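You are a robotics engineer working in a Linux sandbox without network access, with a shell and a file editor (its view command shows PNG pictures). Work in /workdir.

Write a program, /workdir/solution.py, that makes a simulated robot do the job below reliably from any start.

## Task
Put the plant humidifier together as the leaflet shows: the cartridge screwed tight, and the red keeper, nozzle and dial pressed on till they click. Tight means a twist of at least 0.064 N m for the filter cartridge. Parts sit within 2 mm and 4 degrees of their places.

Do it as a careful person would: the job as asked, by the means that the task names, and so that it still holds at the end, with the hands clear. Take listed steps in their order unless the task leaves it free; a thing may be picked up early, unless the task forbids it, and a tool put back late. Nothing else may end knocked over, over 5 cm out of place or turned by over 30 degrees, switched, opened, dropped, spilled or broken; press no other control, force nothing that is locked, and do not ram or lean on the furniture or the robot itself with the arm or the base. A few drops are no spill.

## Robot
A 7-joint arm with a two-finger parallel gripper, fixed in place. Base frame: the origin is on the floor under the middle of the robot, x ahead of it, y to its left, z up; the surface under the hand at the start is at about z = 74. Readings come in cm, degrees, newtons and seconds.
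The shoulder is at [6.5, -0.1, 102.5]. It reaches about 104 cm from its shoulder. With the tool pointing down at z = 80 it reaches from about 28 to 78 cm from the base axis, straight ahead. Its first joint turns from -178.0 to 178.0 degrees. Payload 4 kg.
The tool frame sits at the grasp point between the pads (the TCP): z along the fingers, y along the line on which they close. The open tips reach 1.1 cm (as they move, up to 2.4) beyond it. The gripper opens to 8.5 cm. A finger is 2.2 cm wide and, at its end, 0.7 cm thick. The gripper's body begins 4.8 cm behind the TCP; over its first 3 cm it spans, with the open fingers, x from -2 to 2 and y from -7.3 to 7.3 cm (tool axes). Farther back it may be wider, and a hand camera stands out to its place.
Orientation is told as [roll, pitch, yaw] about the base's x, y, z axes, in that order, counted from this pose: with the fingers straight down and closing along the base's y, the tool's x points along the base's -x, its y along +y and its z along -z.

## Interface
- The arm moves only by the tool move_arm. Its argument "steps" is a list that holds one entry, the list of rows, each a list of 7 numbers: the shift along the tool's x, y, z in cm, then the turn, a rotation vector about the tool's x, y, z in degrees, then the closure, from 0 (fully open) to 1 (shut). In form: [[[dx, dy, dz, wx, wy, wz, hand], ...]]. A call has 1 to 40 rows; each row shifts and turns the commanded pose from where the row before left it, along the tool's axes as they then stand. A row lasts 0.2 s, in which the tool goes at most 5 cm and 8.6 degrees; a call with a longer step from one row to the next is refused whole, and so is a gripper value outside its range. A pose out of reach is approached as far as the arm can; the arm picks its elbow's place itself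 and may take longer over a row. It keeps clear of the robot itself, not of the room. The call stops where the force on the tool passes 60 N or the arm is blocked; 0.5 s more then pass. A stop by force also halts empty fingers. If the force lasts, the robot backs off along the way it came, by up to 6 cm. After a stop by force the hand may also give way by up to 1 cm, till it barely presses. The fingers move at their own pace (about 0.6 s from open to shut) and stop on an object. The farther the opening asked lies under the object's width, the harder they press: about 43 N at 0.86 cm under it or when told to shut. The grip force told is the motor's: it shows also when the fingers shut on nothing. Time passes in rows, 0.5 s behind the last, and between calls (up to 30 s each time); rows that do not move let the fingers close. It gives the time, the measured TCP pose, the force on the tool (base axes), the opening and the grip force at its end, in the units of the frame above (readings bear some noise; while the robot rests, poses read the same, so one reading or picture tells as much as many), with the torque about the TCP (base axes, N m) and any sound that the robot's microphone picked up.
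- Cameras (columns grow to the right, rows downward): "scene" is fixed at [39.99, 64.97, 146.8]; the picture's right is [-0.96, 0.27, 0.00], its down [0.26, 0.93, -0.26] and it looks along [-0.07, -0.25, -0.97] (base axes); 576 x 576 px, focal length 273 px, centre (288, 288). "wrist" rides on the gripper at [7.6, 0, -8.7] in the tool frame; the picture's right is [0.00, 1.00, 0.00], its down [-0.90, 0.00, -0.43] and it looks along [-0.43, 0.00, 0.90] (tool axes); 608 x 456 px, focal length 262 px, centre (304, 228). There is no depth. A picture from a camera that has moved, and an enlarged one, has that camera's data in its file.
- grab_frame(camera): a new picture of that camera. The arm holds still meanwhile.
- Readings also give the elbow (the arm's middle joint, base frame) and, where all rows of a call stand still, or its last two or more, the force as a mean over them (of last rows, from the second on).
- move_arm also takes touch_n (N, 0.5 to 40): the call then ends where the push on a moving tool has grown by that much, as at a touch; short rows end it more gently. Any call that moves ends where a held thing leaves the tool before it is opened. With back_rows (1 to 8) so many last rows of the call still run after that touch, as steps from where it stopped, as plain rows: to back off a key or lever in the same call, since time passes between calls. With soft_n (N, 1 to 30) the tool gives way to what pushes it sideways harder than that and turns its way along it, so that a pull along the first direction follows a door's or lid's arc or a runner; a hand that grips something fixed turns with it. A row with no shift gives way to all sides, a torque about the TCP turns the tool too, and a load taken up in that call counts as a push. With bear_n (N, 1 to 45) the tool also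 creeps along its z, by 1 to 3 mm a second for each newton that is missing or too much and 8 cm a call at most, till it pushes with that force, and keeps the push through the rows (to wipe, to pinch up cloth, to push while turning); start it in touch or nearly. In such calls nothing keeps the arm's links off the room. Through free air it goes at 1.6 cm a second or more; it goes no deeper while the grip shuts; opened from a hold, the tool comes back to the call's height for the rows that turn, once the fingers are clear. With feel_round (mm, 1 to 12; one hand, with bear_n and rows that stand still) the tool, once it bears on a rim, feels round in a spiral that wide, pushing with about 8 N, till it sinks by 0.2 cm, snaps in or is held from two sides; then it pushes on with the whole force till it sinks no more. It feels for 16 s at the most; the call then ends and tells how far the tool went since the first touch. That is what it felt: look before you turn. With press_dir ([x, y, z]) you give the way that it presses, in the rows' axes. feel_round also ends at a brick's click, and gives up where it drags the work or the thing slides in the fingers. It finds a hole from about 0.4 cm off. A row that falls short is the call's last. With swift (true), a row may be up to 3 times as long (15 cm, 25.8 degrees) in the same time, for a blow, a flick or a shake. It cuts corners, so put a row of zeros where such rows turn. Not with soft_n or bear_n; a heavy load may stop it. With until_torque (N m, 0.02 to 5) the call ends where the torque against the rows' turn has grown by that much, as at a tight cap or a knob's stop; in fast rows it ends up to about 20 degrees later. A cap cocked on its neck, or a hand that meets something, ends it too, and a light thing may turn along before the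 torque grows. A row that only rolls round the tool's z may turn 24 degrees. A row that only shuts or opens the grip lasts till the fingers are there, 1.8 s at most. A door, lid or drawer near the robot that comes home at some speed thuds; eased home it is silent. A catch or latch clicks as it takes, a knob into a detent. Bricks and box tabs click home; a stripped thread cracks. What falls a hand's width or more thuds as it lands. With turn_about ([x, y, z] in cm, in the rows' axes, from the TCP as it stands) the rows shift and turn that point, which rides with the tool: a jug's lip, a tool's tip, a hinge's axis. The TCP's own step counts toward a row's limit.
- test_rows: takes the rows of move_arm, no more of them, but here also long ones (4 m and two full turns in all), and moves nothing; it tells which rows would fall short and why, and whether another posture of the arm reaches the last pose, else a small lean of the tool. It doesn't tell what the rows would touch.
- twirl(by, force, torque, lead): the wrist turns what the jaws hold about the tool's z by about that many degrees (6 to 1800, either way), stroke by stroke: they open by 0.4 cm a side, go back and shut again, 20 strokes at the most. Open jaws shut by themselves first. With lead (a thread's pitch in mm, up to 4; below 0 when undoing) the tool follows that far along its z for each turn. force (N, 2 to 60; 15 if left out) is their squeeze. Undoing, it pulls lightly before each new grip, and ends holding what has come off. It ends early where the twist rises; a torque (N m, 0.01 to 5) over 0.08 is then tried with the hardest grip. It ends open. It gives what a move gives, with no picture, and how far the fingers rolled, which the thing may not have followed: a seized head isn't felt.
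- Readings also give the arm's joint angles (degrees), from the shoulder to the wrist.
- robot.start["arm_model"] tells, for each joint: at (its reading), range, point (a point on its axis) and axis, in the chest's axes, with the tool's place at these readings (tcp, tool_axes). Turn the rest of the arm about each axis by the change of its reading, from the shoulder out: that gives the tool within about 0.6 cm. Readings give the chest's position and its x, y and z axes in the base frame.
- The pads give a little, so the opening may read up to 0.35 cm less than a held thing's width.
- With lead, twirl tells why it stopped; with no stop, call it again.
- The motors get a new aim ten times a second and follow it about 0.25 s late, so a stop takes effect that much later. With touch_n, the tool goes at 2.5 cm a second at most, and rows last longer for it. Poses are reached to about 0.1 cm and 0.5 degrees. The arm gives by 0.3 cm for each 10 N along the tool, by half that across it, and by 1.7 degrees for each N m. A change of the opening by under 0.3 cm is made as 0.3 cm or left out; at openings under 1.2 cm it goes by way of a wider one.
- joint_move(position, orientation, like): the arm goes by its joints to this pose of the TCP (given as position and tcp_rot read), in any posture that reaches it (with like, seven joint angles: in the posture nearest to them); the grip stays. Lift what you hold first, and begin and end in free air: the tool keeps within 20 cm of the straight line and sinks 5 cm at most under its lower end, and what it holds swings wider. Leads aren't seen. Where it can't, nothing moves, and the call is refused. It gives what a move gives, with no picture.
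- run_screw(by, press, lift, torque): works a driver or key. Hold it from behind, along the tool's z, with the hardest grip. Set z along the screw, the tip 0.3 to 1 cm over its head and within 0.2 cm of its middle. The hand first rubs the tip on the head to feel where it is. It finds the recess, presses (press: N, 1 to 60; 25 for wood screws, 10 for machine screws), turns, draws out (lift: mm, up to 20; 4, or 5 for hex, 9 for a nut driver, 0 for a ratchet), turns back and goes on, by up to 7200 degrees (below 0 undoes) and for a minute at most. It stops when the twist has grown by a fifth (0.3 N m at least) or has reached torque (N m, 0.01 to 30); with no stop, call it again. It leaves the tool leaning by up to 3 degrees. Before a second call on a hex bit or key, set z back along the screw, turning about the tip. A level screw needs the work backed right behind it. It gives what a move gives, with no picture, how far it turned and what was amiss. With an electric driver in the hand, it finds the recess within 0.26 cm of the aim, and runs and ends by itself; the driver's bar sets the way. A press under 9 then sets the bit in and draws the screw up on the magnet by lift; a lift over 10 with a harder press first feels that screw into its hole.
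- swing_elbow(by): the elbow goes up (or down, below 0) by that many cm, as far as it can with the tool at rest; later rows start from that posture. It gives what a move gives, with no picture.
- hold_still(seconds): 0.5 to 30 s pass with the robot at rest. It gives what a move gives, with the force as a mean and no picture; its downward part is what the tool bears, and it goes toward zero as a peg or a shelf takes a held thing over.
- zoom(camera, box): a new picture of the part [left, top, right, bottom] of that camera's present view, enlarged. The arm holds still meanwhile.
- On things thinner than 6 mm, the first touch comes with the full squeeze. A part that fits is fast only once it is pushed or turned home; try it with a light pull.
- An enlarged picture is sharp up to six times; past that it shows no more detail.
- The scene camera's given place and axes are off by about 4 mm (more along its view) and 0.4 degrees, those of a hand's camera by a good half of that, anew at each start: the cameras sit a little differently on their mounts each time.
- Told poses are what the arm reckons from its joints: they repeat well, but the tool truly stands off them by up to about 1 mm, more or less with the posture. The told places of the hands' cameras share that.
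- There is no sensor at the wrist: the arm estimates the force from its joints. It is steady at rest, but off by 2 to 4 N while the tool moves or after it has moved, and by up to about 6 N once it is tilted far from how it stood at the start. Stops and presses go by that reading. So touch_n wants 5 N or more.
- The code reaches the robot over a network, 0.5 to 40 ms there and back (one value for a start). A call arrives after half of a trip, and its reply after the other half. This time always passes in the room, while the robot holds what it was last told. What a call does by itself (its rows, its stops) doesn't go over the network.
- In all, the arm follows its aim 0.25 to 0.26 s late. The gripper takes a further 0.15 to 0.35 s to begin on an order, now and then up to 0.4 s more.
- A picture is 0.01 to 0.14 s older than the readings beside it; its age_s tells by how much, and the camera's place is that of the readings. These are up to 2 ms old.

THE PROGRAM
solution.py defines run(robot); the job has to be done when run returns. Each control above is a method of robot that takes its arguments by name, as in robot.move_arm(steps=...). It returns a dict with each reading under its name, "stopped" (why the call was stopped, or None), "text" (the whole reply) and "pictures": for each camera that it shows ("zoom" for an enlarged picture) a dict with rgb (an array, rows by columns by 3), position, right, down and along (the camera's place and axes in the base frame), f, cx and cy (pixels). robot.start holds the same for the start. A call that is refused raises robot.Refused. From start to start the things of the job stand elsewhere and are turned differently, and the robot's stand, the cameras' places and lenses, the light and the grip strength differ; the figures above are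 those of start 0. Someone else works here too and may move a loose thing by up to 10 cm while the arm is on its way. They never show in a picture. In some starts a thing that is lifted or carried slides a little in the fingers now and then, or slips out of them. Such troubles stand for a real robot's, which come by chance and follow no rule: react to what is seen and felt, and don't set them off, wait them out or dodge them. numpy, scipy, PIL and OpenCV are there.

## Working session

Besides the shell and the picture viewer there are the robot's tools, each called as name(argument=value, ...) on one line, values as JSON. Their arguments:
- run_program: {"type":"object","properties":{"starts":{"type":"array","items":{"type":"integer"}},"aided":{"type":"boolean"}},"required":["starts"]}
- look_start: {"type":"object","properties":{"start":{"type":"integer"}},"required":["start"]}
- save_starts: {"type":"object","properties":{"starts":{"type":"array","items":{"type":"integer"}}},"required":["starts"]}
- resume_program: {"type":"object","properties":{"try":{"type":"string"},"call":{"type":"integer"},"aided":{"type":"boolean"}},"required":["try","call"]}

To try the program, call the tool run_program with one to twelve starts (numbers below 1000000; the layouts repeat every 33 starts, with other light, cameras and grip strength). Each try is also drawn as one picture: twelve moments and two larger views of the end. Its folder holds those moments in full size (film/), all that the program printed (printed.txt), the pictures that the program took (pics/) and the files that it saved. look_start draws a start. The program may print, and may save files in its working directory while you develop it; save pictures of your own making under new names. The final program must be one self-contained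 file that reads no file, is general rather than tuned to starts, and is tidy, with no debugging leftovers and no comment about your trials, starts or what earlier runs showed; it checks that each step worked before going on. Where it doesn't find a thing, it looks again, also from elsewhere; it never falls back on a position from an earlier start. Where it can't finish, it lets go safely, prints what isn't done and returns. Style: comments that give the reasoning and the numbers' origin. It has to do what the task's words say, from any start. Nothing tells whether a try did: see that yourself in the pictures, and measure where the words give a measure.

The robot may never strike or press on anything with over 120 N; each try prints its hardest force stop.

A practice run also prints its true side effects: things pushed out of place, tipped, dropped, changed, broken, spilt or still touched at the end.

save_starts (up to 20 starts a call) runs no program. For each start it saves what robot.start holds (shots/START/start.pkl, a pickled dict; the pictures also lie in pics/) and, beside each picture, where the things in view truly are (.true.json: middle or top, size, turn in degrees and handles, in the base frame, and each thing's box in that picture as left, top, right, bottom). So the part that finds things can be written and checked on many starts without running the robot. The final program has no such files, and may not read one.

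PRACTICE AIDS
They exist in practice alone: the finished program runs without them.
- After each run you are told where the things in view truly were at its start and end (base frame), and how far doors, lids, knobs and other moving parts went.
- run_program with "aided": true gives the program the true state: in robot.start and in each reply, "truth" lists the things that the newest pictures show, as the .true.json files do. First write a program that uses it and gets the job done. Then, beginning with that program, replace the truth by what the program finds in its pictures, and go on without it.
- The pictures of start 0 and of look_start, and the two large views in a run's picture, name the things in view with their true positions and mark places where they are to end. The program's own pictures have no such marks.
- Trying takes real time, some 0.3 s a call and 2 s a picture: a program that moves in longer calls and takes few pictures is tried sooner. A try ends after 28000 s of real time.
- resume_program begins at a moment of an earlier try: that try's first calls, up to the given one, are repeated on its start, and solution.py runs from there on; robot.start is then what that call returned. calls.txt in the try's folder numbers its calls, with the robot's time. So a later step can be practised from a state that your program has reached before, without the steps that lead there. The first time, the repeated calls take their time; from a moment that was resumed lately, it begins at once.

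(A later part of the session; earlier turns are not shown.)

run_program(starts=[1,4], aided=true)

```text
start 1: the program ran to its end; ended at 148 s after 78 calls; force stops 0; side effects: none; picture: runs/006_start1/film.png
truly, at the start (base frame, cm): humidifier base middle [54.2, 38.2, 77.0], turned 134.0 degrees; float ring middle [37.1, 37.4, 74.7], turned 131.0 degrees; humidifier tank middle [41.9, 45.9, 79.0], turned 146.0 degrees; mist pipe middle [75.5, 35.0, 81.5], turned 138.0 degrees; tank lid middle [59.0, 18.2, 75.4], turned -127.0 degrees; float keeper middle [43.3, 58.5, 74.7], turned 51.0 degrees; filter cartridge middle [35.2, 27.2, 75.3], turned -109.0 degrees; mist nozzle middle [62.4, 32.3, 75.3], turned 160.0 degrees; mist dial middle [51.4, 23.4, 74.9], turned 137.0 degrees; heat sink middle [13.5, 58.5, 75.5], turned 135.0 degrees; thumb knob middle [26.0, 62.4, 75.3], turned 135.0 degrees; heat sink middle [19.0, 64.0, 75.5], turned 135.0 degrees; light module middle [5.2, 57.8, 74.9], turned 135.0 degrees; thumb knob middle [31.3, 67.7, 75.3], turned 135.0 degrees; lamp shade middle [24.3, 69.6, 76.2], turned 135.0 degrees
truly, at the end (base frame, cm): humidifier base middle [54.2, 38.2, 77.0], turned 134.0 degrees; float ring middle [37.1, 37.4, 74.7], turned 131.0 degrees; humidifier tank middle [41.9, 45.9, 79.0], turned 146.0 degrees; mist pipe middle [75.5, 35.0, 81.5], turned 138.0 degrees; tank lid middle [59.0, 18.2, 75.4], turned -127.0 degrees; float keeper middle [43.3, 58.5, 74.7], turned 51.0 degrees; filter cartridge middle [35.2, 27.2, 75.3], turned -109.0 degrees; mist nozzle middle [62.4, 32.3, 75.3], turned 160.0 degrees; mist dial middle [51.4, 23.4, 74.9], turned 137.0 degrees; white name label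 middle [75.0, 7.8, 78.7], turned -45.0 degrees; label holder middle [77.1, 9.9, 75.5], turned -45.0 degrees; purple name label middle [79.2, 12.0, 78.7], turned -45.0 degrees; purple corm cup middle [79.8, 0.1, 77.6], turned -125.0 degrees; white corm cup middle [86.1, 6.5, 77.6], turned 175.0 degrees
 -1.2] M [0.01, -0.12, -0.08] w 8.51 0.0  {'mean force': [-1.17, 0.3, -1.17]}
miss [-0.21  0.07  0.02] [7.0, 56.9, -56.6, 53.7, 54.5, 64.2, -25.3] [26.73 47.07  0.   54.51  0.   53.42 -0.  ] 0.024987220764160156
   < 117.0 [71.13, 28.55, 93.67] [-0.5, 55.0, -138.9] F [-0.5, -1.1, 1.5] M [-0.29, 0.04, 0.14] w 8.51 0.0  {'mean force': [-0.49, -1.07, 1.41]}
miss [-0.2   0.12 -0.01] [-21.5, 60.0, -65.8, 97.3, 115.3, 20.9, -65.9] [ 13.96  39.7    0.    98.57  67.36 -24.42 -48.58] 0.014026165008544922
   < 122.7 [55.42, 15.94, 86.52] [-0.1, 19.8, -145.9] F [0.4, -0.5, 0.8] M [-0.03, 0.19, -0.01] w 8.51 0.0  {'mean force': [0.45, -0.53, 0.76]}
miss [-0.18  0.03  0.03] [-26.7, 50.8, -68.1, 106.6, 66.9, 46.0, -36.5] [ 13.76  29.96   0.   108.09 -16.87  24.01  34.55] 0.019443750381469727
   < 127.2 [51.45, 10.42, 82.49] [-0.2, 44.9, -146.0] F [0.0, -1.4, 1.1] M [-0.16, 0.22, 0.24] w 8.51 0.0  {'mean force': [0.0, -1.45, 1.14]}
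miss [-0.13  0.04  0.05] [-48.9, 69.1, -72.7, 137.6, 139.5, 44.1, -83.4] [ -3.88  37.9    0.   139.19  39.73 -42.73  -2.63] 0.013164758682250977
   < 130.6 [58.71, 30.34, 84.47] [-0.3, 19.9, -150.2] F [-0.3, -1.7, -0.5] M [0.11, 0.04, 0.07] w 8.51 0.0  {'mean force': [0.08, -1.7, -0.91]}
   < 131.8 [58.7, 30.33, 84.46] [-0.3, 19.9, -150.2] F [-0.3, -1.7, -0.6] M [0.13, 0.02, 0.08] w 8.51 0.0  {'mean force': [-0.32, -1.69, -0.57]}
miss [-0.15  0.07  0.07] [-4.4, 59.9, -66.7, 90.9, 74.6, 55.9, -52.1] [29.8  40.1   0.   92.32  0.   27.58 -0.  ] 0.01786065101623535
   < 136.4 [57.66, 24.9, 80.83] [-0.2, 49.9, -135.5] F [0.5, -0.5, 2.6] M [-0.25, 0.28, 0.24] w 8.51 0.0  {'mean force': [0.48, -0.49, 2.66]}
miss [-0.22  0.08  0.06] [-30.0, 78.6, -72.3, 122.3, 142.6, 43.2, -77.8] [ 13.    46.27   0.   123.58  37.42 -41.63  -8.03] 0.014167070388793945
   < 140.2 [46.2, 23.7, 84.54] [-0.2, 14.9, 177.2] F [0.8, 0.4, -0.4] M [-0.04, 0.23, 0.07] w 8.51 0.0  {'mean force': [0.69, 0.38, -0.39]}
   < 141.4 [46.21, 23.7, 84.55] [-0.2, 14.9, 177.2] F [0.7, 0.5, -0.4] M [-0.05, 0.22, 0.06] w 8.51 0.1  {'mean force': [0.78, 0.44, -0.45]}
miss [-0.16  0.06  0.16] [-7.2, 58.5, -77.9, 110.6, 78.6, 71.9, -102.9] [ 36.59  29.79   0.   112.09  20.49  27.93 -56.62] 0.016908645629882812
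   < 147.7 [46.52, 17.31, 80.66] [-0.1, 54.9, -122.8] F [-0.4, -0.4, 1.1] M [-0.21, 0.09, 0.09] w 8.51 0.0  {'mean force': [-0.36, -0.44, 1.11]}
miss [-0.19  0.03  0.08] [-55.3, 93.9, -79.1, 137.7, 135.4, 38.9, -43.9] [ -8.59  50.41   0.   139.04  60.4  -59.28  10.03] 0.06448626518249512

start 4: the program ran to its end; ended at 137 s after 78 calls; force stops 0; side effects: none; picture: runs/006_start4/film.png
truly, at the start (base frame, cm): humidifier base middle [59.1, 40.4, 77.0], turned -55.0 degrees; float ring middle [47.4, 32.1, 74.7], turned 11.0 degrees; humidifier tank middle [44.0, 51.6, 79.0], turned 37.0 degrees; mist pipe middle [78.8, 39.3, 81.5], turned 164.0 degrees; tank lid middle [70.1, 22.1, 75.4], turned 27.0 degrees; float keeper middle [48.8, 25.0, 74.7], turned 151.0 degrees; filter cartridge middle [39.1, 40.7, 75.3], turned -57.0 degrees; mist nozzle middle [55.7, 17.6, 75.3], turned -159.0 degrees; mist dial middle [73.0, 48.9, 74.9], turned 161.0 degrees; heat sink middle [24.1, 62.0, 75.5], turned 135.0 degrees; light module middle [15.8, 61.4, 74.9], turned 135.0 degrees; heat sink middle [29.6, 67.5, 75.5], turned 135.0 degrees; thumb knob middle [36.6, 66.0, 75.3], turned 135.0 degrees; lamp shade middle [34.9, 73.1, 76.2], turned 135.0 degrees
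truly, at the end (base frame, cm): humidifier base middle [59.1, 40.4, 77.0], turned -55.0 degrees; float ring middle [47.4, 32.1, 74.7], turned 11.0 degrees; humidifier tank middle [44.0, 51.6, 79.0], turned 37.0 degrees; mist pipe middle [78.8, 39.3, 81.5], turned 164.0 degrees; tank lid middle [70.1, 22.1, 75.4], turned 27.0 degrees; filter cartridge middle [39.1, 40.7, 75.3], turned -57.0 degrees; mist dial middle [73.0, 48.9, 74.9], turned 161.0 degrees; humidifier leaflet middle [75.3, 67.7, 87.3], turned -40.0 degrees; purple name label middle [89.8, 15.6, 78.7], turned -45.0 degrees; label holder middle [87.7, 13.4, 75.5], turned -45.0 degrees; white name label middle [85.6, 11.3, 78.7], turned -45.0 degrees; white corm cup middle [96.7, 10.0, 77.6], turned 175.0 degrees; purple corm cup middle [103.1, 16.4, 77.6], turned -45.0 degrees; purple corm cup middle [90.4, 3.7, 77.6], turned -125.0 degrees; thumb knob middle [41.9, 71.3, 75.3], turned 135.0 degrees; thumb knob middle [36.6, 66.0, 75.3], turned 135.0 degrees
 [-0.21, -0.1, -0.15] w 8.53 0.1  {'mean force': [-0.46, 0.05, -0.23]}
   < 104.0 [76.9, 38.09, 96.56] [-0.1, 30.3, -151.6] F [-1.3, -0.2, -0.9] M [-0.17, -0.11, -0.13] w 8.53 0.1  {'mean force': [-1.39, -0.16, -0.66]}
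miss [-0.02 -0.19  0.01] [11.2, 64.6, -65.4, 43.3, 67.0, 65.0, -23.7] [28.36 53.74  0.   43.59  0.   52.67 -0.  ] 0.025687456130981445
   < 107.8 [72.62, 30.34, 93.27] [-0.2, 40.2, -136.6] F [-0.1, -0.3, -0.7] M [-0.04, 0.05, -0.01] w 8.53 0.1  {'mean force': [-0.2, -0.29, -0.72]}
miss [-0.   -0.21 -0.04] [-13.8, 62.7, -71.5, 78.9, 72.9, 40.6, -21.5] [ 17.92  42.06   0.    80.06 -39.08  25.98  56.15] 0.013431072235107422
   < 112.4 [67.12, 20.89, 86.07] [0.1, 25.3, -160.8] F [-1.7, 0.4, 0.8] M [-0.23, -0.26, -0.21] w 8.53 0.1  {'mean force': [-1.65, 0.57, 0.75]}
miss [-0.02 -0.19 -0.11] [-12.6, 56.8, -60.7, 88.2, 73.7, 48.9, -51.1] [19.02 40.74  0.   89.14  0.   25.13 -0.  ] 0.016463279724121094
   < 117.0 [64.4, 15.22, 82.65] [0.1, 55.2, -145.8] F [-1.3, -0.5, -1.0] M [-0.16, -0.15, -0.19] w 8.53 0.1  {'mean force': [-1.3, -0.58, -0.97]}
miss [ 0.05 -0.18 -0.12] [-41.0, 79.2, -72.0, 119.4, 149.4, 39.7, -80.9] [  1.82  46.92   0.   121.    38.05 -45.1   -9.06] 0.014026880264282227
   < 120.4 [50.74, 17.04, 84.7] [-0.1, 15.2, -175.5] F [-0.7, 1.2, 0.6] M [-0.28, -0.08, -0.08] w 8.53 0.0  {'mean force': [-0.78, 0.85, 0.87]}
   < 121.6 [50.74, 17.04, 84.7] [-0.1, 15.2, -175.5] F [-0.9, 1.0, 0.5] M [-0.26, -0.11, -0.07] w 8.53 0.0  {'mean force': [-0.7, 1.19, 0.57]}
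miss [ 0.06 -0.17 -0.09] [-19.1, 55.2, -74.2, 110.7, 76.6, 62.8, -82.7] [ 24.31  29.29   0.   111.95  11.94  25.09 -30.03] 0.016311168670654297
   < 126.6 [50.33, 11.98, 80.85] [0.0, 55.2, -130.5] F [0.0, -0.4, -2.7] M [0.22, -0.16, -0.01] w 8.53 0.1  {'mean force': [-0.14, -0.47, -2.44]}
miss [ 0.1  -0.19 -0.13] [-59.2, 82.6, -69.7, 134.8, 150.6, 27.8, -63.7] [-14.43  49.24   0.   136.69  60.43 -57.77   6.3 ] 0.017302751541137695
   < 131.0 [70.48, 46.87, 83.64] [0.1, 25.2, -143.4] F [-0.5, 0.4, -0.6] M [-0.41, -0.1, -0.1] w 8.53 0.1  {'mean force': [-0.2, 0.51, -0.44]}
   < 132.3 [70.48, 46.87, 83.65] [0.1, 25.2, -143.4] F [-0.5, 0.5, -0.8] M [-0.43, -0.12, -0.11] w 8.53 0.1  {'mean force': [-0.55, 0.35, -0.8]}
miss [ 0.01 -0.18 -0.03] [18.6, 73.3, -62.5, 47.0, 70.1, 59.8, -26.6] [36.12 61.91  0.   47.72 -0.   45.37 -0.  ] 0.02613067626953125
   < 137.0 [70.08, 39.04, 80.33] [-0.2, 49.9, 171.3] F [-1.5, 1.8, 0.6] M [-0.2, 0.05, -0.12] w 8.53 0.0  {'mean force': [-1.52, 1.83, 0.4]}
```

```bash
cd /workdir && ls -la . src dev runs && cat src/10_geometry.py
```

```text
.:
total 84
drwxr-xr-x 10 agent agent  4096 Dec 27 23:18 .
drwxr-xr-x 22 root  root   4096 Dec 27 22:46 ..
drwxr-xr-x  2 agent agent  4096 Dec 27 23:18 __pycache__
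drwxr-xr-x  2 agent agent  4096 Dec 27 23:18 dev
drwxr-xr-x  2 agent agent  4096 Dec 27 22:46 pics
drwxr-xr-x  8 agent agent  4096 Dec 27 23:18 runs
drwxr-xr-x 22 agent agent  4096 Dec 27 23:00 shots
-rw-r--r--  1 agent agent 34501 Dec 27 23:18 solution.py
drwxr-xr-x  2 agent agent  4096 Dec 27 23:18 src
drwxr-xr-x  3 agent agent  4096 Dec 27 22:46 start0
-rw-r--r--  1 agent agent   964 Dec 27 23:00 t1.py
drwxr-xr-x  2 agent agent  4096 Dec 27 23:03 v

dev:
total 84
drwxr-xr-x  2 agent agent 4096 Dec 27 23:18 .
drwxr-xr-x 10 agent agent 4096 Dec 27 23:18 ..
-rwxr-xr-x  1 agent agent  267 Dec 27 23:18 build.sh
-rw-r--r--  1 agent agent  228 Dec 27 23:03 cal0.pkl
-rw-r--r--  1 agent agent 1555 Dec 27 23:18 devtools.py
-rw-r--r--  1 agent agent  919 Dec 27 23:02 e1.py
-rw-r--r--  1 agent agent 1847 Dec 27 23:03 e2.py
-rw-r--r--  1 agent agent 1002 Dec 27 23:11 e3.py
-rw-r--r--  1 agent agent 1713 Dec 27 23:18 e4.py
-rw-r--r--  1 agent agent 3209 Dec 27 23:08 geo.py
-rw-r--r--  1 agent agent 2752 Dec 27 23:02 lib0.py
-rw-r--r--  1 agent agent 1806 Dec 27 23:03 m1.py
-rw-r--r--  1 agent agent  712 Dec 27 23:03 m2.py
-rw-r--r--  1 agent agent  784 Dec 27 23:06 m3.py
-rw-r--r--  1 agent agent 1087 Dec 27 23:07 m4.py
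-rw-r--r--  1 agent agent  964 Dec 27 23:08 m5.py
-rw-r--r--  1 agent agent  801 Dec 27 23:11 m6.py
-rw-r--r--  1 agent agent  582 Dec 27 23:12 m7.py
-rw-r--r--  1 agent agent 2263 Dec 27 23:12 m8.py
-rw-r--r--  1 agent agent  569 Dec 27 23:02 mont.py
-rw-r--r--  1 agent agent 1702 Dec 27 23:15 t_ik.py

runs:
total 32
drwxr-xr-x  8 agent agent 4096 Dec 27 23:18 .
drwxr-xr-x 10 agent agent 4096 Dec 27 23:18 ..
drwxr-xr-x  4 agent agent 4096 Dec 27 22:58 001_start0
drwxr-xr-x  4 agent agent 4096 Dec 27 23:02 003_start0
drwxr-xr-x  4 agent agent 4096 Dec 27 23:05 004_start0
drwxr-xr-x  4 agent agent 4096 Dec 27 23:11 005_start0
drwxr-xr-x  4 agent agent 4096 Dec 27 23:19 006_start1
drwxr-xr-x  4 agent agent 4096 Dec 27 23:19 006_start4

src:
total 44
drwxr-xr-x  2 agent agent 4096 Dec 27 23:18 .
drwxr-xr-x 10 agent agent 4096 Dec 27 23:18 ..
-rw-r--r--  1 agent agent 7751 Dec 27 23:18 10_geometry.py
-rw-r--r--  1 agent agent 7138 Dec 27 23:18 20_parts.py
-rw-r--r--  1 agent agent 8184 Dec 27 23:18 30_vision.py
-rw-r--r--  1 agent agent 4547 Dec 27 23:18 50_arm.py
-rw-r--r--  1 agent agent 3613 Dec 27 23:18 60_bench.py
import cv2
import numpy as np
from scipy import ndimage
from scipy.optimize import least_squares
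from scipy.spatial.transform import Rotation

# --------------------------------------------------------------------------
# Poses and the arm's reach. Lengths are in cm, angles in degrees. A pose is
# (point, matrix whose columns are the axes), in the base frame.
# --------------------------------------------------------------------------

X, Y, Z = np.eye(3)
ROT_ZERO = np.diag([-1.0, 1.0, -1.0])    # the tool's axes where tcp_rot reads 0
SHOULDER = np.array([6.0, 0.0, 102.5])   # this and the lengths: from arm_model
UPPER_ARM, FOREARM, WRIST_TO_TCP = 42.1, 31.4, 31.0
STRETCH = 72.0                           # 1.5 short of straight, where the arm is singular


class Trouble(Exception):
    """Something did not work; the text says what."""


def norm(v):
    return np.linalg.norm(v, axis=-1)


def unit(v):
    return v / np.maximum(norm(v), 1e-9)[..., None]


def wrap(angle):
    return (angle + 180.0) % 360.0 - 180.0


def azimuth(v):
    return np.degrees(np.arctan2(v[1], v[0]))


def level(angle):
    """The horizontal unit vector with that azimuth."""
    return np.array([np.cos(np.radians(angle)), np.sin(np.radians(angle)), 0.0])


def turn(vector):
    """The rotation matrix of a rotation vector in degrees."""
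    return cv2.Rodrigues(np.radians(np.asarray(vector, float)))[0]


def turn_between(start, end):
    """The rotation vector that takes start to end, in start's own axes."""
    return Rotation.from_matrix(start.T @ end).as_rotvec(degrees=True)


def angle_between(a, b):
    return np.degrees(np.arccos(np.clip(unit(a) @ unit(b), -1.0, 1.0)))


def axes_along(axis):
    """Some right-handed axes whose z is the given one."""
    x = unit(np.cross(Y if abs(axis[1]) < 0.9 else X, axis))
    return np.column_stack([x, np.cross(axis, x), axis])


def hand_axes(heading, tilt):
    """Tool axes with a level closing line and the camera's side towards heading.

    With a positive tilt the fingers point that way too and the camera rises.
    """
    return turn(Z * heading) @ np.diag([1.0, -1.0, -1.0]) @ turn(Y * tilt)


def heading_and_tilt(axes):
    heading = azimuth(axes[:, 1]) + 90.0
    return heading, np.degrees(np.arctan2(axes[:, 2] @ level(heading), -axes[2, 2]))


def outward(point):
    """The azimuth of a point as seen from the shoulder."""
    return azimuth(point - SHOULDER)


def posture(point, axes):
    """Joint angles for a pose with the elbow on top, or None if it is out of reach."""
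    to_wrist = point - WRIST_TO_TCP * axes[:, 2] - SHOULDER
    span = norm(to_wrist)
    # Nearer than 27 the elbow meets its 145 degree limit; over the base, joint 1 spins.
    if not 27.0 < span < STRETCH or norm(to_wrist[:2]) < 15.0:
        return None
    bend = 180.0 - np.degrees(np.arccos(
        (UPPER_ARM ** 2 + FOREARM ** 2 - span ** 2) / (2 * UPPER_ARM * FOREARM)))
    lean = angle_between(to_wrist, Z) - np.degrees(np.arccos(
        (UPPER_ARM ** 2 + span ** 2 - FOREARM ** 2) / (2 * UPPER_ARM * span)))
    swing = azimuth(to_wrist)
    wrist = (turn(Z * swing) @ turn(Y * (lean + bend))).T @ axes
    pitch = angle_between(wrist[:, 2], Z)
    roll = azimuth(wrist[:, 2])
    if abs(roll) > 90.0:
        roll, pitch = wrap(roll + 180.0), -pitch
    spin = azimuth(((turn(Z * roll) @ turn(Y * pitch)).T @ wrist)[:, 0]) + 180.0
    if abs(pitch) > 112.0 or abs(wrap(spin)) > 160.0:    # the limits are 117 and 175
        return None
    return np.array([swing, lean, 0.0, bend, -roll, pitch, -wrap(spin)])


def strain(joints):
    """A cost from 0 to about 1 for postures near a limit or a singularity."""
    return (max(0.0, 45.0 - joints[3]) / 50.0 + max(0.0, 25.0 - abs(joints[5])) / 50.0
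            + max(0.0, abs(joints[4]) - 45.0) / 150.0 + (abs(joints[6]) / 250.0) ** 2)


def between(start, end, share):
    """A pose on the way between two poses.

    The point goes round the shoulder's vertical, and the hand turns the way that
    keeps its camera off the robot's side, where the last joint has its stop.
    """
    both = []
    for point, axes in (start, end):
        heading, tilt = heading_and_tilt(axes)
        roll = turn_between(hand_axes(heading, tilt), axes)
        away = outward(point)
        both.append([away, norm((point - SHOULDER)[:2]), point[2],
                     wrap(heading - away), tilt, *roll])
    away, radius, z, heading, tilt, *roll = np.array(both).T @ [1.0 - share, share]
    point = SHOULDER * [1, 1, 0] + radius * level(away) + z * Z
    return point, hand_axes(away + heading, tilt) @ turn(roll)


def poses_along(start, end, step, step_angle):
    """Poses after start up to end, no more than the given steps apart."""
    probe = [between(start, end, s) for s in np.linspace(0.0, 1.0, 5)]
    steps = 4 * max(max(norm(b[0] - a[0]) / step, norm(turn_between(a[1], b[1])) / step_angle)
                    for a, b in zip(probe, probe[1:]))
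    count = max(1, int(np.ceil(steps)))
    return [between(start, end, (i + 1) / count) for i in range(count)]


# --------------------------------------------------------------------------
# The hand's shape, as balls (x, y, z, radius) in the tool frame. The figures
# are from the robot's description and from pictures of the hand.
# --------------------------------------------------------------------------

WIDEST = 8.5
CAMERA_AT = np.array([7.58, 0.0, -8.85])
CAMERA_PITCH = 25.5                      # so with this tilt the camera looks straight down
CAMERA_AXES = np.column_stack([Y, turn(-Y * CAMERA_PITCH) @ -X, turn(-Y * CAMERA_PITCH) @ Z])


def tip_reach(opening):
    """How far the tips stand beyond the TCP: they swing on links 5.7 long."""
    return 1.1 + 0.95 * (np.sqrt(5.68 ** 2 - (opening / 2 - 0.54) ** 2) - 4.3)


def hand_balls(opening):
    inner, tip = opening / 2, tip_reach(opening)
    knuckle = (5.6 + 0.08 * opening, -6.5 - 0.29 * opening)
    bars = []    # (x, from (y, z), to (y, z), radius, number of balls)
    for x in (-0.77, -0.26, 0.26, 0.77):
        bars.append((x, (inner + 0.33, tip - 0.33), (inner + 0.33, tip - 3.6), 0.35, 6))
    for x in (-1, 1):
        bars += [(0.4 * x, (inner + 0.9, tip - 1.1), (inner + 0.9, tip - 4.0), 0.45, 4),
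                 (1.35 * x, (inner + 0.7, tip - 4.6), (1.3, -8.0), 0.65, 5),
                 (0.8 * x, (inner + 2.5, tip - 5.1), knuckle, 0.7, 5)]
    bars += [(0.0, (0.8, -6.4), (2.8, -8.3), 1.6, 3),          # palm
             (-4.4, (1.1, -9.0), (1.1, -11.4), 1.3, 3),        # box opposite the camera
             (6.3, (1.2, -15.6), (3.2, -15.6), 2.1, 2)]        # housing behind the camera
    half = np.array([[x, y, z, radius] for x, a, b, radius, count in bars
                     for y, z in np.linspace(a, b, count)])
    middle = [[8.1, 0, -9.9, 2.2], [5.0, 0, -12.0, 1.0], [0, 0, -13.0, 4.0]]    # camera, coupling
    middle += [[0, 0, z, 4.8] for z in (-17.0, -21.0, -26.0, -31.0)]            # wrist
    return np.vstack([half, half * [1, -1, 1, 1], middle])


def placed(balls, pose):
    return np.column_stack([pose[0] + balls[:, :3] @ pose[1].T, balls[:, 3]])


# --------------------------------------------------------------------------
# Obstacles: each gives the distance from points to it, below 0 inside.
# --------------------------------------------------------------------------

def block(middle, axes, half_sizes):
    def distance(points):
        excess = np.abs((points - middle) @ axes) - half_sizes
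        return norm(np.maximum(excess, 0.0)) + np.minimum(excess.max(axis=-1), 0.0)
    return distance


def clearance(balls, obstacles):
    return min((float(np.min(distance(balls[:, :3]) - balls[:, 3])) for distance in obstacles),
               default=np.inf)
```

```bash
cd /workdir && cat src/20_parts.py src/30_vision.py
```

```text
# --------------------------------------------------------------------------
# The kit. Every part is turned about its own z, with z = 0 at its foot. The
# outlines (radius, height) were measured in pictures of the parts.
# --------------------------------------------------------------------------

class Solid:
    """A solid of revolution; marks are further circles that show on its surface."""

    CELL = 0.02

    def __init__(self, outline, marks=(), at=(0.0, 0.0, 0.0)):
        self.outline, self.at = np.array(outline, float), np.array(at, float)
        self.circles = [c for c in (*outline, *marks) if c[0] > 0]
        self.radius, self.height = self.outline.max(axis=0)
        self.corner = np.array([-self.radius, self.outline[:, 1].min()]) - 1.0
        size = (np.array([self.radius, self.height]) + 1.0 - self.corner) / self.CELL
        filled = np.zeros(size[::-1].astype(int) + 1, np.uint8)
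        for side in (1, -1):
            corners = np.rint((self.outline * [side, 1] - self.corner) / self.CELL)
            cv2.fillPoly(filled, [corners.astype(np.int32)], 1)
        self.field = self.CELL * (ndimage.distance_transform_edt(1 - filled)
                                  - ndimage.distance_transform_edt(filled))

    def distance(self, points):
        points = points - self.at
        cell = (np.stack([norm(points[..., :2]), points[..., 2]], -1) - self.corner) / self.CELL
        known = np.clip(cell, 0, np.array(self.field.shape[::-1]) - 1)
        index = np.rint(known).astype(int)
        return self.field[index[..., 1], index[..., 0]] + self.CELL * norm(cell - known)

    def edges(self, eye):
        """Points and tangents of the circles, and of the flanks as seen from the eye."""
        points, tangents = [], []
        for radius, z in self.circles:
            angles = np.linspace(0, 360, int(16 + 22 * np.sqrt(radius) + 8 * radius), False)
            points += [radius * level(a) + z * Z for a in angles]
            tangents += [level(a + 90) for a in angles]
        eye = eye - self.at
        for (r0, z0), (r1, z1) in zip(self.outline, self.outline[1:]):
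            if z1 - z0 < 0.4:
                continue
            grazing = (r0 + (r1 - r0) / (z1 - z0) * (eye[2] - z0)) / max(norm(eye[:2]), 1e-6)
            if abs(grazing) >= 1:
                continue
            for side in (-1, 1):
                ray = level(azimuth(eye) + side * np.degrees(np.arccos(grazing)))
                ends = np.array([r0 * ray + z0 * Z, r1 * ray + z1 * Z])
                count = int(4 + 5 * (z1 - z0))
                points += list(np.linspace(*ends, count + 2)[1:-1])
                tangents += [unit(ends[1] - ends[0])] * count
        return np.array(points) + self.at, np.array(tangents)


class Part:
    """A part's shape and, once it has been seen, its pose."""

    def __init__(self, name, colour, solids, waist=None, band=None):
        self.name, self.colour, self.solids = name, colour, solids
        self.waist, self.band = waist, band    # the width and the heights it is gripped at
        self.radius, self.height = solids[0].radius, solids[0].height
        self.pose = None
        self.fitted = False

    def obstacle(self, pose=None):
        foot, axes = pose or self.pose

        def distance(points):
            local = (points - foot) @ axes
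            return np.min([solid.distance(local) for solid in self.solids], axis=0)
        return distance

    def edges(self, pose, eye):
        """Edge points and tangents in the part's own frame."""
        found = [solid.edges((eye - pose[0]) @ pose[1]) for solid in self.solids]
        return np.vstack([f[0] for f in found]), np.vstack([f[1] for f in found])

    def balls(self):
        """Balls that line the part's outside, in its own frame."""
        balls = []
        for solid in self.solids:
            size = min(0.5, solid.radius)
            for z in np.linspace(size, solid.height - size, 2 + int(solid.height / 2.5)):
                wall = solid.outline[np.abs(solid.outline[:, 1] - z) < solid.height, 0].max()
                for angle in np.linspace(0, 360, int(4 + 4 * wall), False):
                    balls.append([*(solid.at + (wall - size) * level(angle) + z * Z), size])
        return np.array(balls)

    def point(self, local):
        return self.pose[0] + self.pose[1] @ np.asarray(local, float)

    @property
    def middle(self):
        return self.point(Z * self.height / 2)

    @property
    def axis(self):
        return self.pose[1][:, 2]


# Places in the base's frame, whose x points at the control box.
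FLOOR, LEDGE = 3.3, 4.3
POST = np.array([0.0, 3.2, 0.0])
STUD = np.array([0.0, -3.2, 0.0])
SPINDLE = np.array([8.9, 0.0, 0.0])
BOX_TOP = 2.6


def make_kit():
    base = Part("base", "white", [
        Solid([(0, 0), (6, 0), (6, 5.08), (5.92, 5.2), (5.72, 5.2), (5.54, 4.98), (5.54, LEDGE),
               (5, LEDGE), (5, FLOOR), (1.1, FLOOR), (1.1, 4.1), (0.94, 4.28), (0, 4.28)],
              marks=[(0.7, 4.29)]),
        Solid([(0, FLOOR), (0.3, FLOOR), (0.3, 5.2), (0.24, 5.2), (0.24, 5.9), (0.13, 6), (0, 6)],
              at=POST),
        Solid([(0, FLOOR), (0.41, FLOOR), (0.41, 4.1), (0.31, 4.27), (0, 4.27)], at=STUD),
        Solid([(0, BOX_TOP), (0.3, BOX_TOP), (0.3, 3.5), (0.2, 3.6), (0, 3.6)],
              marks=[(1.5, BOX_TOP), (1.64, BOX_TOP)], at=SPINDLE)], 2.2, (3.5, 4.1))
    others = [
        Part("float ring", "yellow", [Solid(
            [(0.5, 0), (1.1, 0), (1.1, 1.4), (0.5, 1.4), (0.38, 1.28), (0.38, 0.12)])],
            2.2, (0.3, 1.4)),
        Part("keeper", "red", [Solid(
            [(0.35, 0), (0.7, 0), (0.7, 1.3), (0.6, 1.4), (0, 1.4), (0, 0.9), (0.25, 0.9),
             (0.25, 0.1)])], 1.4, (0.3, 1.3)),
        Part("cartridge", "teal", [Solid(
            [(0.57, 0), (1.25, 0), (1.25, 1.35), (1.29, 1.35), (1.29, 3.08), (1.17, 3.2), (0, 3.2),
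             (0, 1.1), (0.42, 1.1), (0.42, 0.15)])], 2.6, (2.15, 3.1)),
        Part("tank", "blue", [Solid(
            [(1.45, 2.6), (5.1, 2.6), (5.1, 0), (5.5, 0), (5.5, 10), (5.22, 10), (5.09, 9.85),
             (5.09, 3), (1.77, 3), (1.77, 10), (1.57, 10), (1.45, 9.85)])], 3.55, (7.6, 10)),
        Part("pipe", "grey", [Solid(
            [(0.97, 0), (1.38, 0), (1.38, 14.1), (1.25, 14.1), (1.25, 14.88), (1.14, 15),
             (0.97, 15)])], 2.76, (11.8, 14.1)),
        Part("lid", "white", [Solid(
            [(1.48, 0), (5.05, 0), (5.05, 0.7), (5.5, 0.7), (5.5, 1.1), (2.1, 1.1), (2.1, 2.8),
             (1.48, 2.8)])], 4.2, (1.4, 2.8)),
        Part("nozzle", "black", [Solid(
            [(1.4, 0), (1.7, 0), (1.7, 2), (1.15, 2.7), (0, 2.7), (0, 1), (1.27, 1),
             (1.27, 0.12)])], 3.4, (0.4, 2)),
        Part("dial", "orange", [Solid(
            [(0.42, 0), (1.25, 0), (1.25, 0.8), (1.28, 0.8), (1.28, 1.68), (1.16, 1.8), (0, 1.8),
             (0, 1.1), (0.31, 1.1), (0.31, 0.1)])], 2.6, (0.6, 1.7))]
    return {part.name: part for part in [base, *others]}


def control_box(pose):
    """The base's control box as an obstacle."""
    return block(pose[0] + pose[1] @ [8.2, 0.0, BOX_TOP / 2], pose[1], [2.6, 2.4, BOX_TOP / 2])


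# --------------------------------------------------------------------------
# Pictures, and fitting a part's edges to them
# --------------------------------------------------------------------------

def compose(outer, inner):
    return outer[0] + outer[1] @ inner[0], outer[1] @ inner[1]


def relative(outer, pose):
    """The pose in the frame of outer."""
    return (pose[0] - outer[0]) @ outer[1], outer[1].T @ pose[1]


def sample(image, pixels):
    """The image's values at pixel coordinates (a grid of them); 0 outside the image."""
    pixels = np.clip(pixels - 0.5, -9, 9999).astype(np.float32)
    return cv2.remap(image, pixels[..., 0], pixels[..., 1], cv2.INTER_LINEAR)


class View:
    """A camera's pose and lens, with its picture and the hand as it stood then."""

    def __init__(self, picture, camera=None, hand=None, opening=WIDEST):
        self.rgb, self.f = picture.get("rgb"), picture["f"]
        self.centre = np.array([picture["cx"], picture["cy"]])
        self.camera = camera or (np.array(picture["position"]), np.column_stack(
            [picture["right"], picture["down"], picture["along"]]))
        self.hand, self.opening = hand, opening

    @property
    def eye(self):
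        return self.camera[0]

    def project(self, points):
        local = (points - self.eye) @ self.camera[1]
        return self.centre + self.f * local[..., :2] / np.maximum(local[..., 2:], 1e-3)

    def on_level(self, pixels, z):
        """Where the rays through the pixels meet the height z."""
        flat = (np.asarray(pixels, float) - self.centre) / self.f
        rays = np.concatenate([flat, np.ones_like(flat[..., :1])], -1) @ self.camera[1].T
        return self.eye + rays * (z - self.eye[2]) / np.minimum(rays[..., 2:], -1e-3)

    def scale(self, point):
        """Pixels per cm at that point."""
        return self.f / max((point - self.eye) @ self.camera[1][:, 2], 1.0)

    def framed(self, pixels, margin=0):
        size = np.array(self.rgb.shape[1::-1])
        return np.all((pixels > margin) & (pixels < size - margin), axis=-1)

    def behind_hand(self, points):
        balls = placed(hand_balls(self.opening), self.hand)
        rays, centres = unit(points - self.eye), balls[:, :3] - self.eye
        along = rays @ centres.T
        hit = (norm(centres) ** 2 - along ** 2 < balls[:, 3] ** 2) & (along > 0)
        hit &= (along < norm(points - self.eye)[:, None]) & (norm(centres) > balls[:, 3] + 0.5)
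        return hit.any(axis=1)

    def smooth(self, blur):
        return cv2.GaussianBlur(self.rgb.astype(np.float32), (0, 0), blur)


def hidden(points, eye, obstacles, depth=0.05):
    """Which points lie behind an obstacle, found by stepping along their rays."""
    steps = np.concatenate([np.arange(0.1, 2.0, 0.1), np.arange(2.0, 18.0, 0.3)])
    steps = steps[steps < norm(points - eye).min()]
    probes = points[:, None] + unit(eye - points)[:, None] * steps[:, None]
    blocked = np.zeros(len(points), bool)
    for distance in obstacles:
        blocked |= (distance(probes) < -depth).any(axis=1)
    return blocked


class Outline:
    """The edges of a part that a view should show, and their matches in the picture."""

    def __init__(self, view, part, pose, obstacles):
        self.view = view
        points, tangents = part.edges(pose, view.eye)
        world = pose[0] + points @ pose[1].T
        keep = view.framed(view.project(world), 4) & ~view.behind_hand(world)
        if keep.any():
            keep[keep] = ~hidden(world[keep], view.eye, [part.obstacle(pose), *obstacles])
        if keep.sum() < 20:
            raise Trouble(f"the {part.name} is out of sight")
        self.points, self.tangents = points[keep], tangents[keep]
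        self.image = view.smooth(1.0)

    def pixels(self, pose):
        return self.view.project(pose[0] + self.points @ pose[1].T)

    def normals(self, pose):
        ahead = self.view.project(pose[0] + (self.points + 0.01 * self.tangents) @ pose[1].T)
        return unit(ahead - self.pixels(pose))[:, ::-1] * [1, -1]

    def search(self, pose, ways, span):
        """The pose, shifted by up to span along two ways, that lies best on the picture's edges."""
        scale = self.view.scale(pose[0] + pose[1] @ self.points.mean(axis=0))
        pitch = max(2.0, span * scale / 22)
        image = self.view.smooth(0.7 * pitch)
        gain = (pitch / 8 / (image.mean(axis=2) + 25))[..., None]
        gx, gy = cv2.Sobel(image, -1, 1, 0) * gain, cv2.Sobel(image, -1, 0, 1) * gain
        tensor = np.dstack([(gx * gx).sum(2), (gx * gy).sum(2), (gy * gy).sum(2)])
        steps = np.arange(-span, span + 1e-6, pitch / scale)
        shifts = np.stack(np.meshgrid(steps, steps), -1).reshape(-1, 2) @ np.array(ways)
        some = slice(None, None, 1 + len(self.points) // 350)
        world = pose[0] + self.points[some] @ pose[1].T
        xx, xy, yy = np.moveaxis(sample(tensor, self.view.project(world + shifts[:, None])), -1, 0)
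        nx, ny = self.normals(pose)[some].T
        across = xx * nx * nx + 2 * xy * nx * ny + yy * ny * ny
        # An edge counts as far as it runs the right way, and strong ones no more than clear ones.
        score = (across ** 2 / (xx + yy + 1e-9) / (across + 0.04 ** 2)) ** 2
        return pose[0] + shifts[np.argmax(score.mean(axis=1))], pose[1]

    def match(self, pose, window):
        """For each point, find the edge across it within so many pixels."""
        offsets = np.arange(-window - 1.0, window + 1.1, 0.5)
        pixels, self.normal = self.pixels(pose), self.normals(pose)
        strips = sample(self.image, pixels[:, None] + offsets[:, None] * self.normal[:, None])
        slope = norm(strips[:, 2:] - strips[:, :-2]) / (strips.mean(axis=(1, 2)) + 25)[:, None]
        left, mid, right = slope[:, :-2], slope[:, 1:-1], slope[:, 2:]
        offsets = offsets[2:-2]
        strength = np.where((mid >= left) & (mid > right), mid ** 2 / (mid ** 2 + 0.025 ** 2), 0.0)
        best = np.arange(len(pixels)), np.argmax(strength * np.exp(-(offsets / window) ** 2), axis=1)
        bend = np.minimum((left - 2 * mid + right)[best], -1e-9)
        offset = offsets[best[1]] + np.clip(0.25 * (left - right)[best] / bend, -0.5, 0.5)
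        self.found, self.weight = pixels + offset[:, None] * self.normal, strength[best]

    def misses(self, pose):
        return np.sum((self.pixels(pose) - self.found) * self.normal, axis=1)

    def support(self, pose):
        """The share of the outline that lies on a clear edge, to 1.5 pixels."""
        self.match(pose, 3.0)
        return float(np.mean(self.weight * (np.abs(self.misses(pose)) < 1.5)))


def fit(view, part, pose, shifts, turns=(), span=0.0, obstacles=(), pivot=None):
    """The pose near the given one at which the part matches the view, and its support.

    shifts and turns are the ways in which it may move, each as long as the move to
    be expected. The first two shifts are searched over the span before refining.
    """
    if span:
        pose = Outline(view, part, pose, obstacles).search(pose, unit(np.array(shifts[:2])), span)
    outline = Outline(view, part, pose, obstacles)
    if pivot is None:
        pivot = pose[0] + pose[1][:, 2] * part.height / 2
    ways = np.array([[*s, 0, 0, 0] for s in shifts] + [[0, 0, 0, *t] for t in turns], float)

    def moved(amounts):
        shift, spin = np.split(amounts @ ways, 2)
        return pivot + shift + turn(spin) @ (pose[0] - pivot), turn(spin) @ pose[1]

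    amounts = np.zeros(len(ways))
    for window in (7.0, 6.0, 4.5, 3.0, 3.0, 2.5):
        outline.match(moved(amounts), window)
        miss = outline.misses(moved(amounts))
        slope = np.column_stack([(outline.misses(moved(amounts + 0.01 * way)) - miss) / 0.01
                                 for way in np.eye(len(ways))])
        # Neighbouring points err together, so some ten of them count as one reading.
        weight = 0.1 * outline.weight / (1 + (2.5 * miss / window) ** 2) ** 2
        amounts -= np.linalg.solve(slope.T @ (weight[:, None] * slope) + np.eye(len(ways)),
                                   slope.T @ (weight * miss) + amounts)
    return moved(amounts), outline.support(moved(amounts))
```

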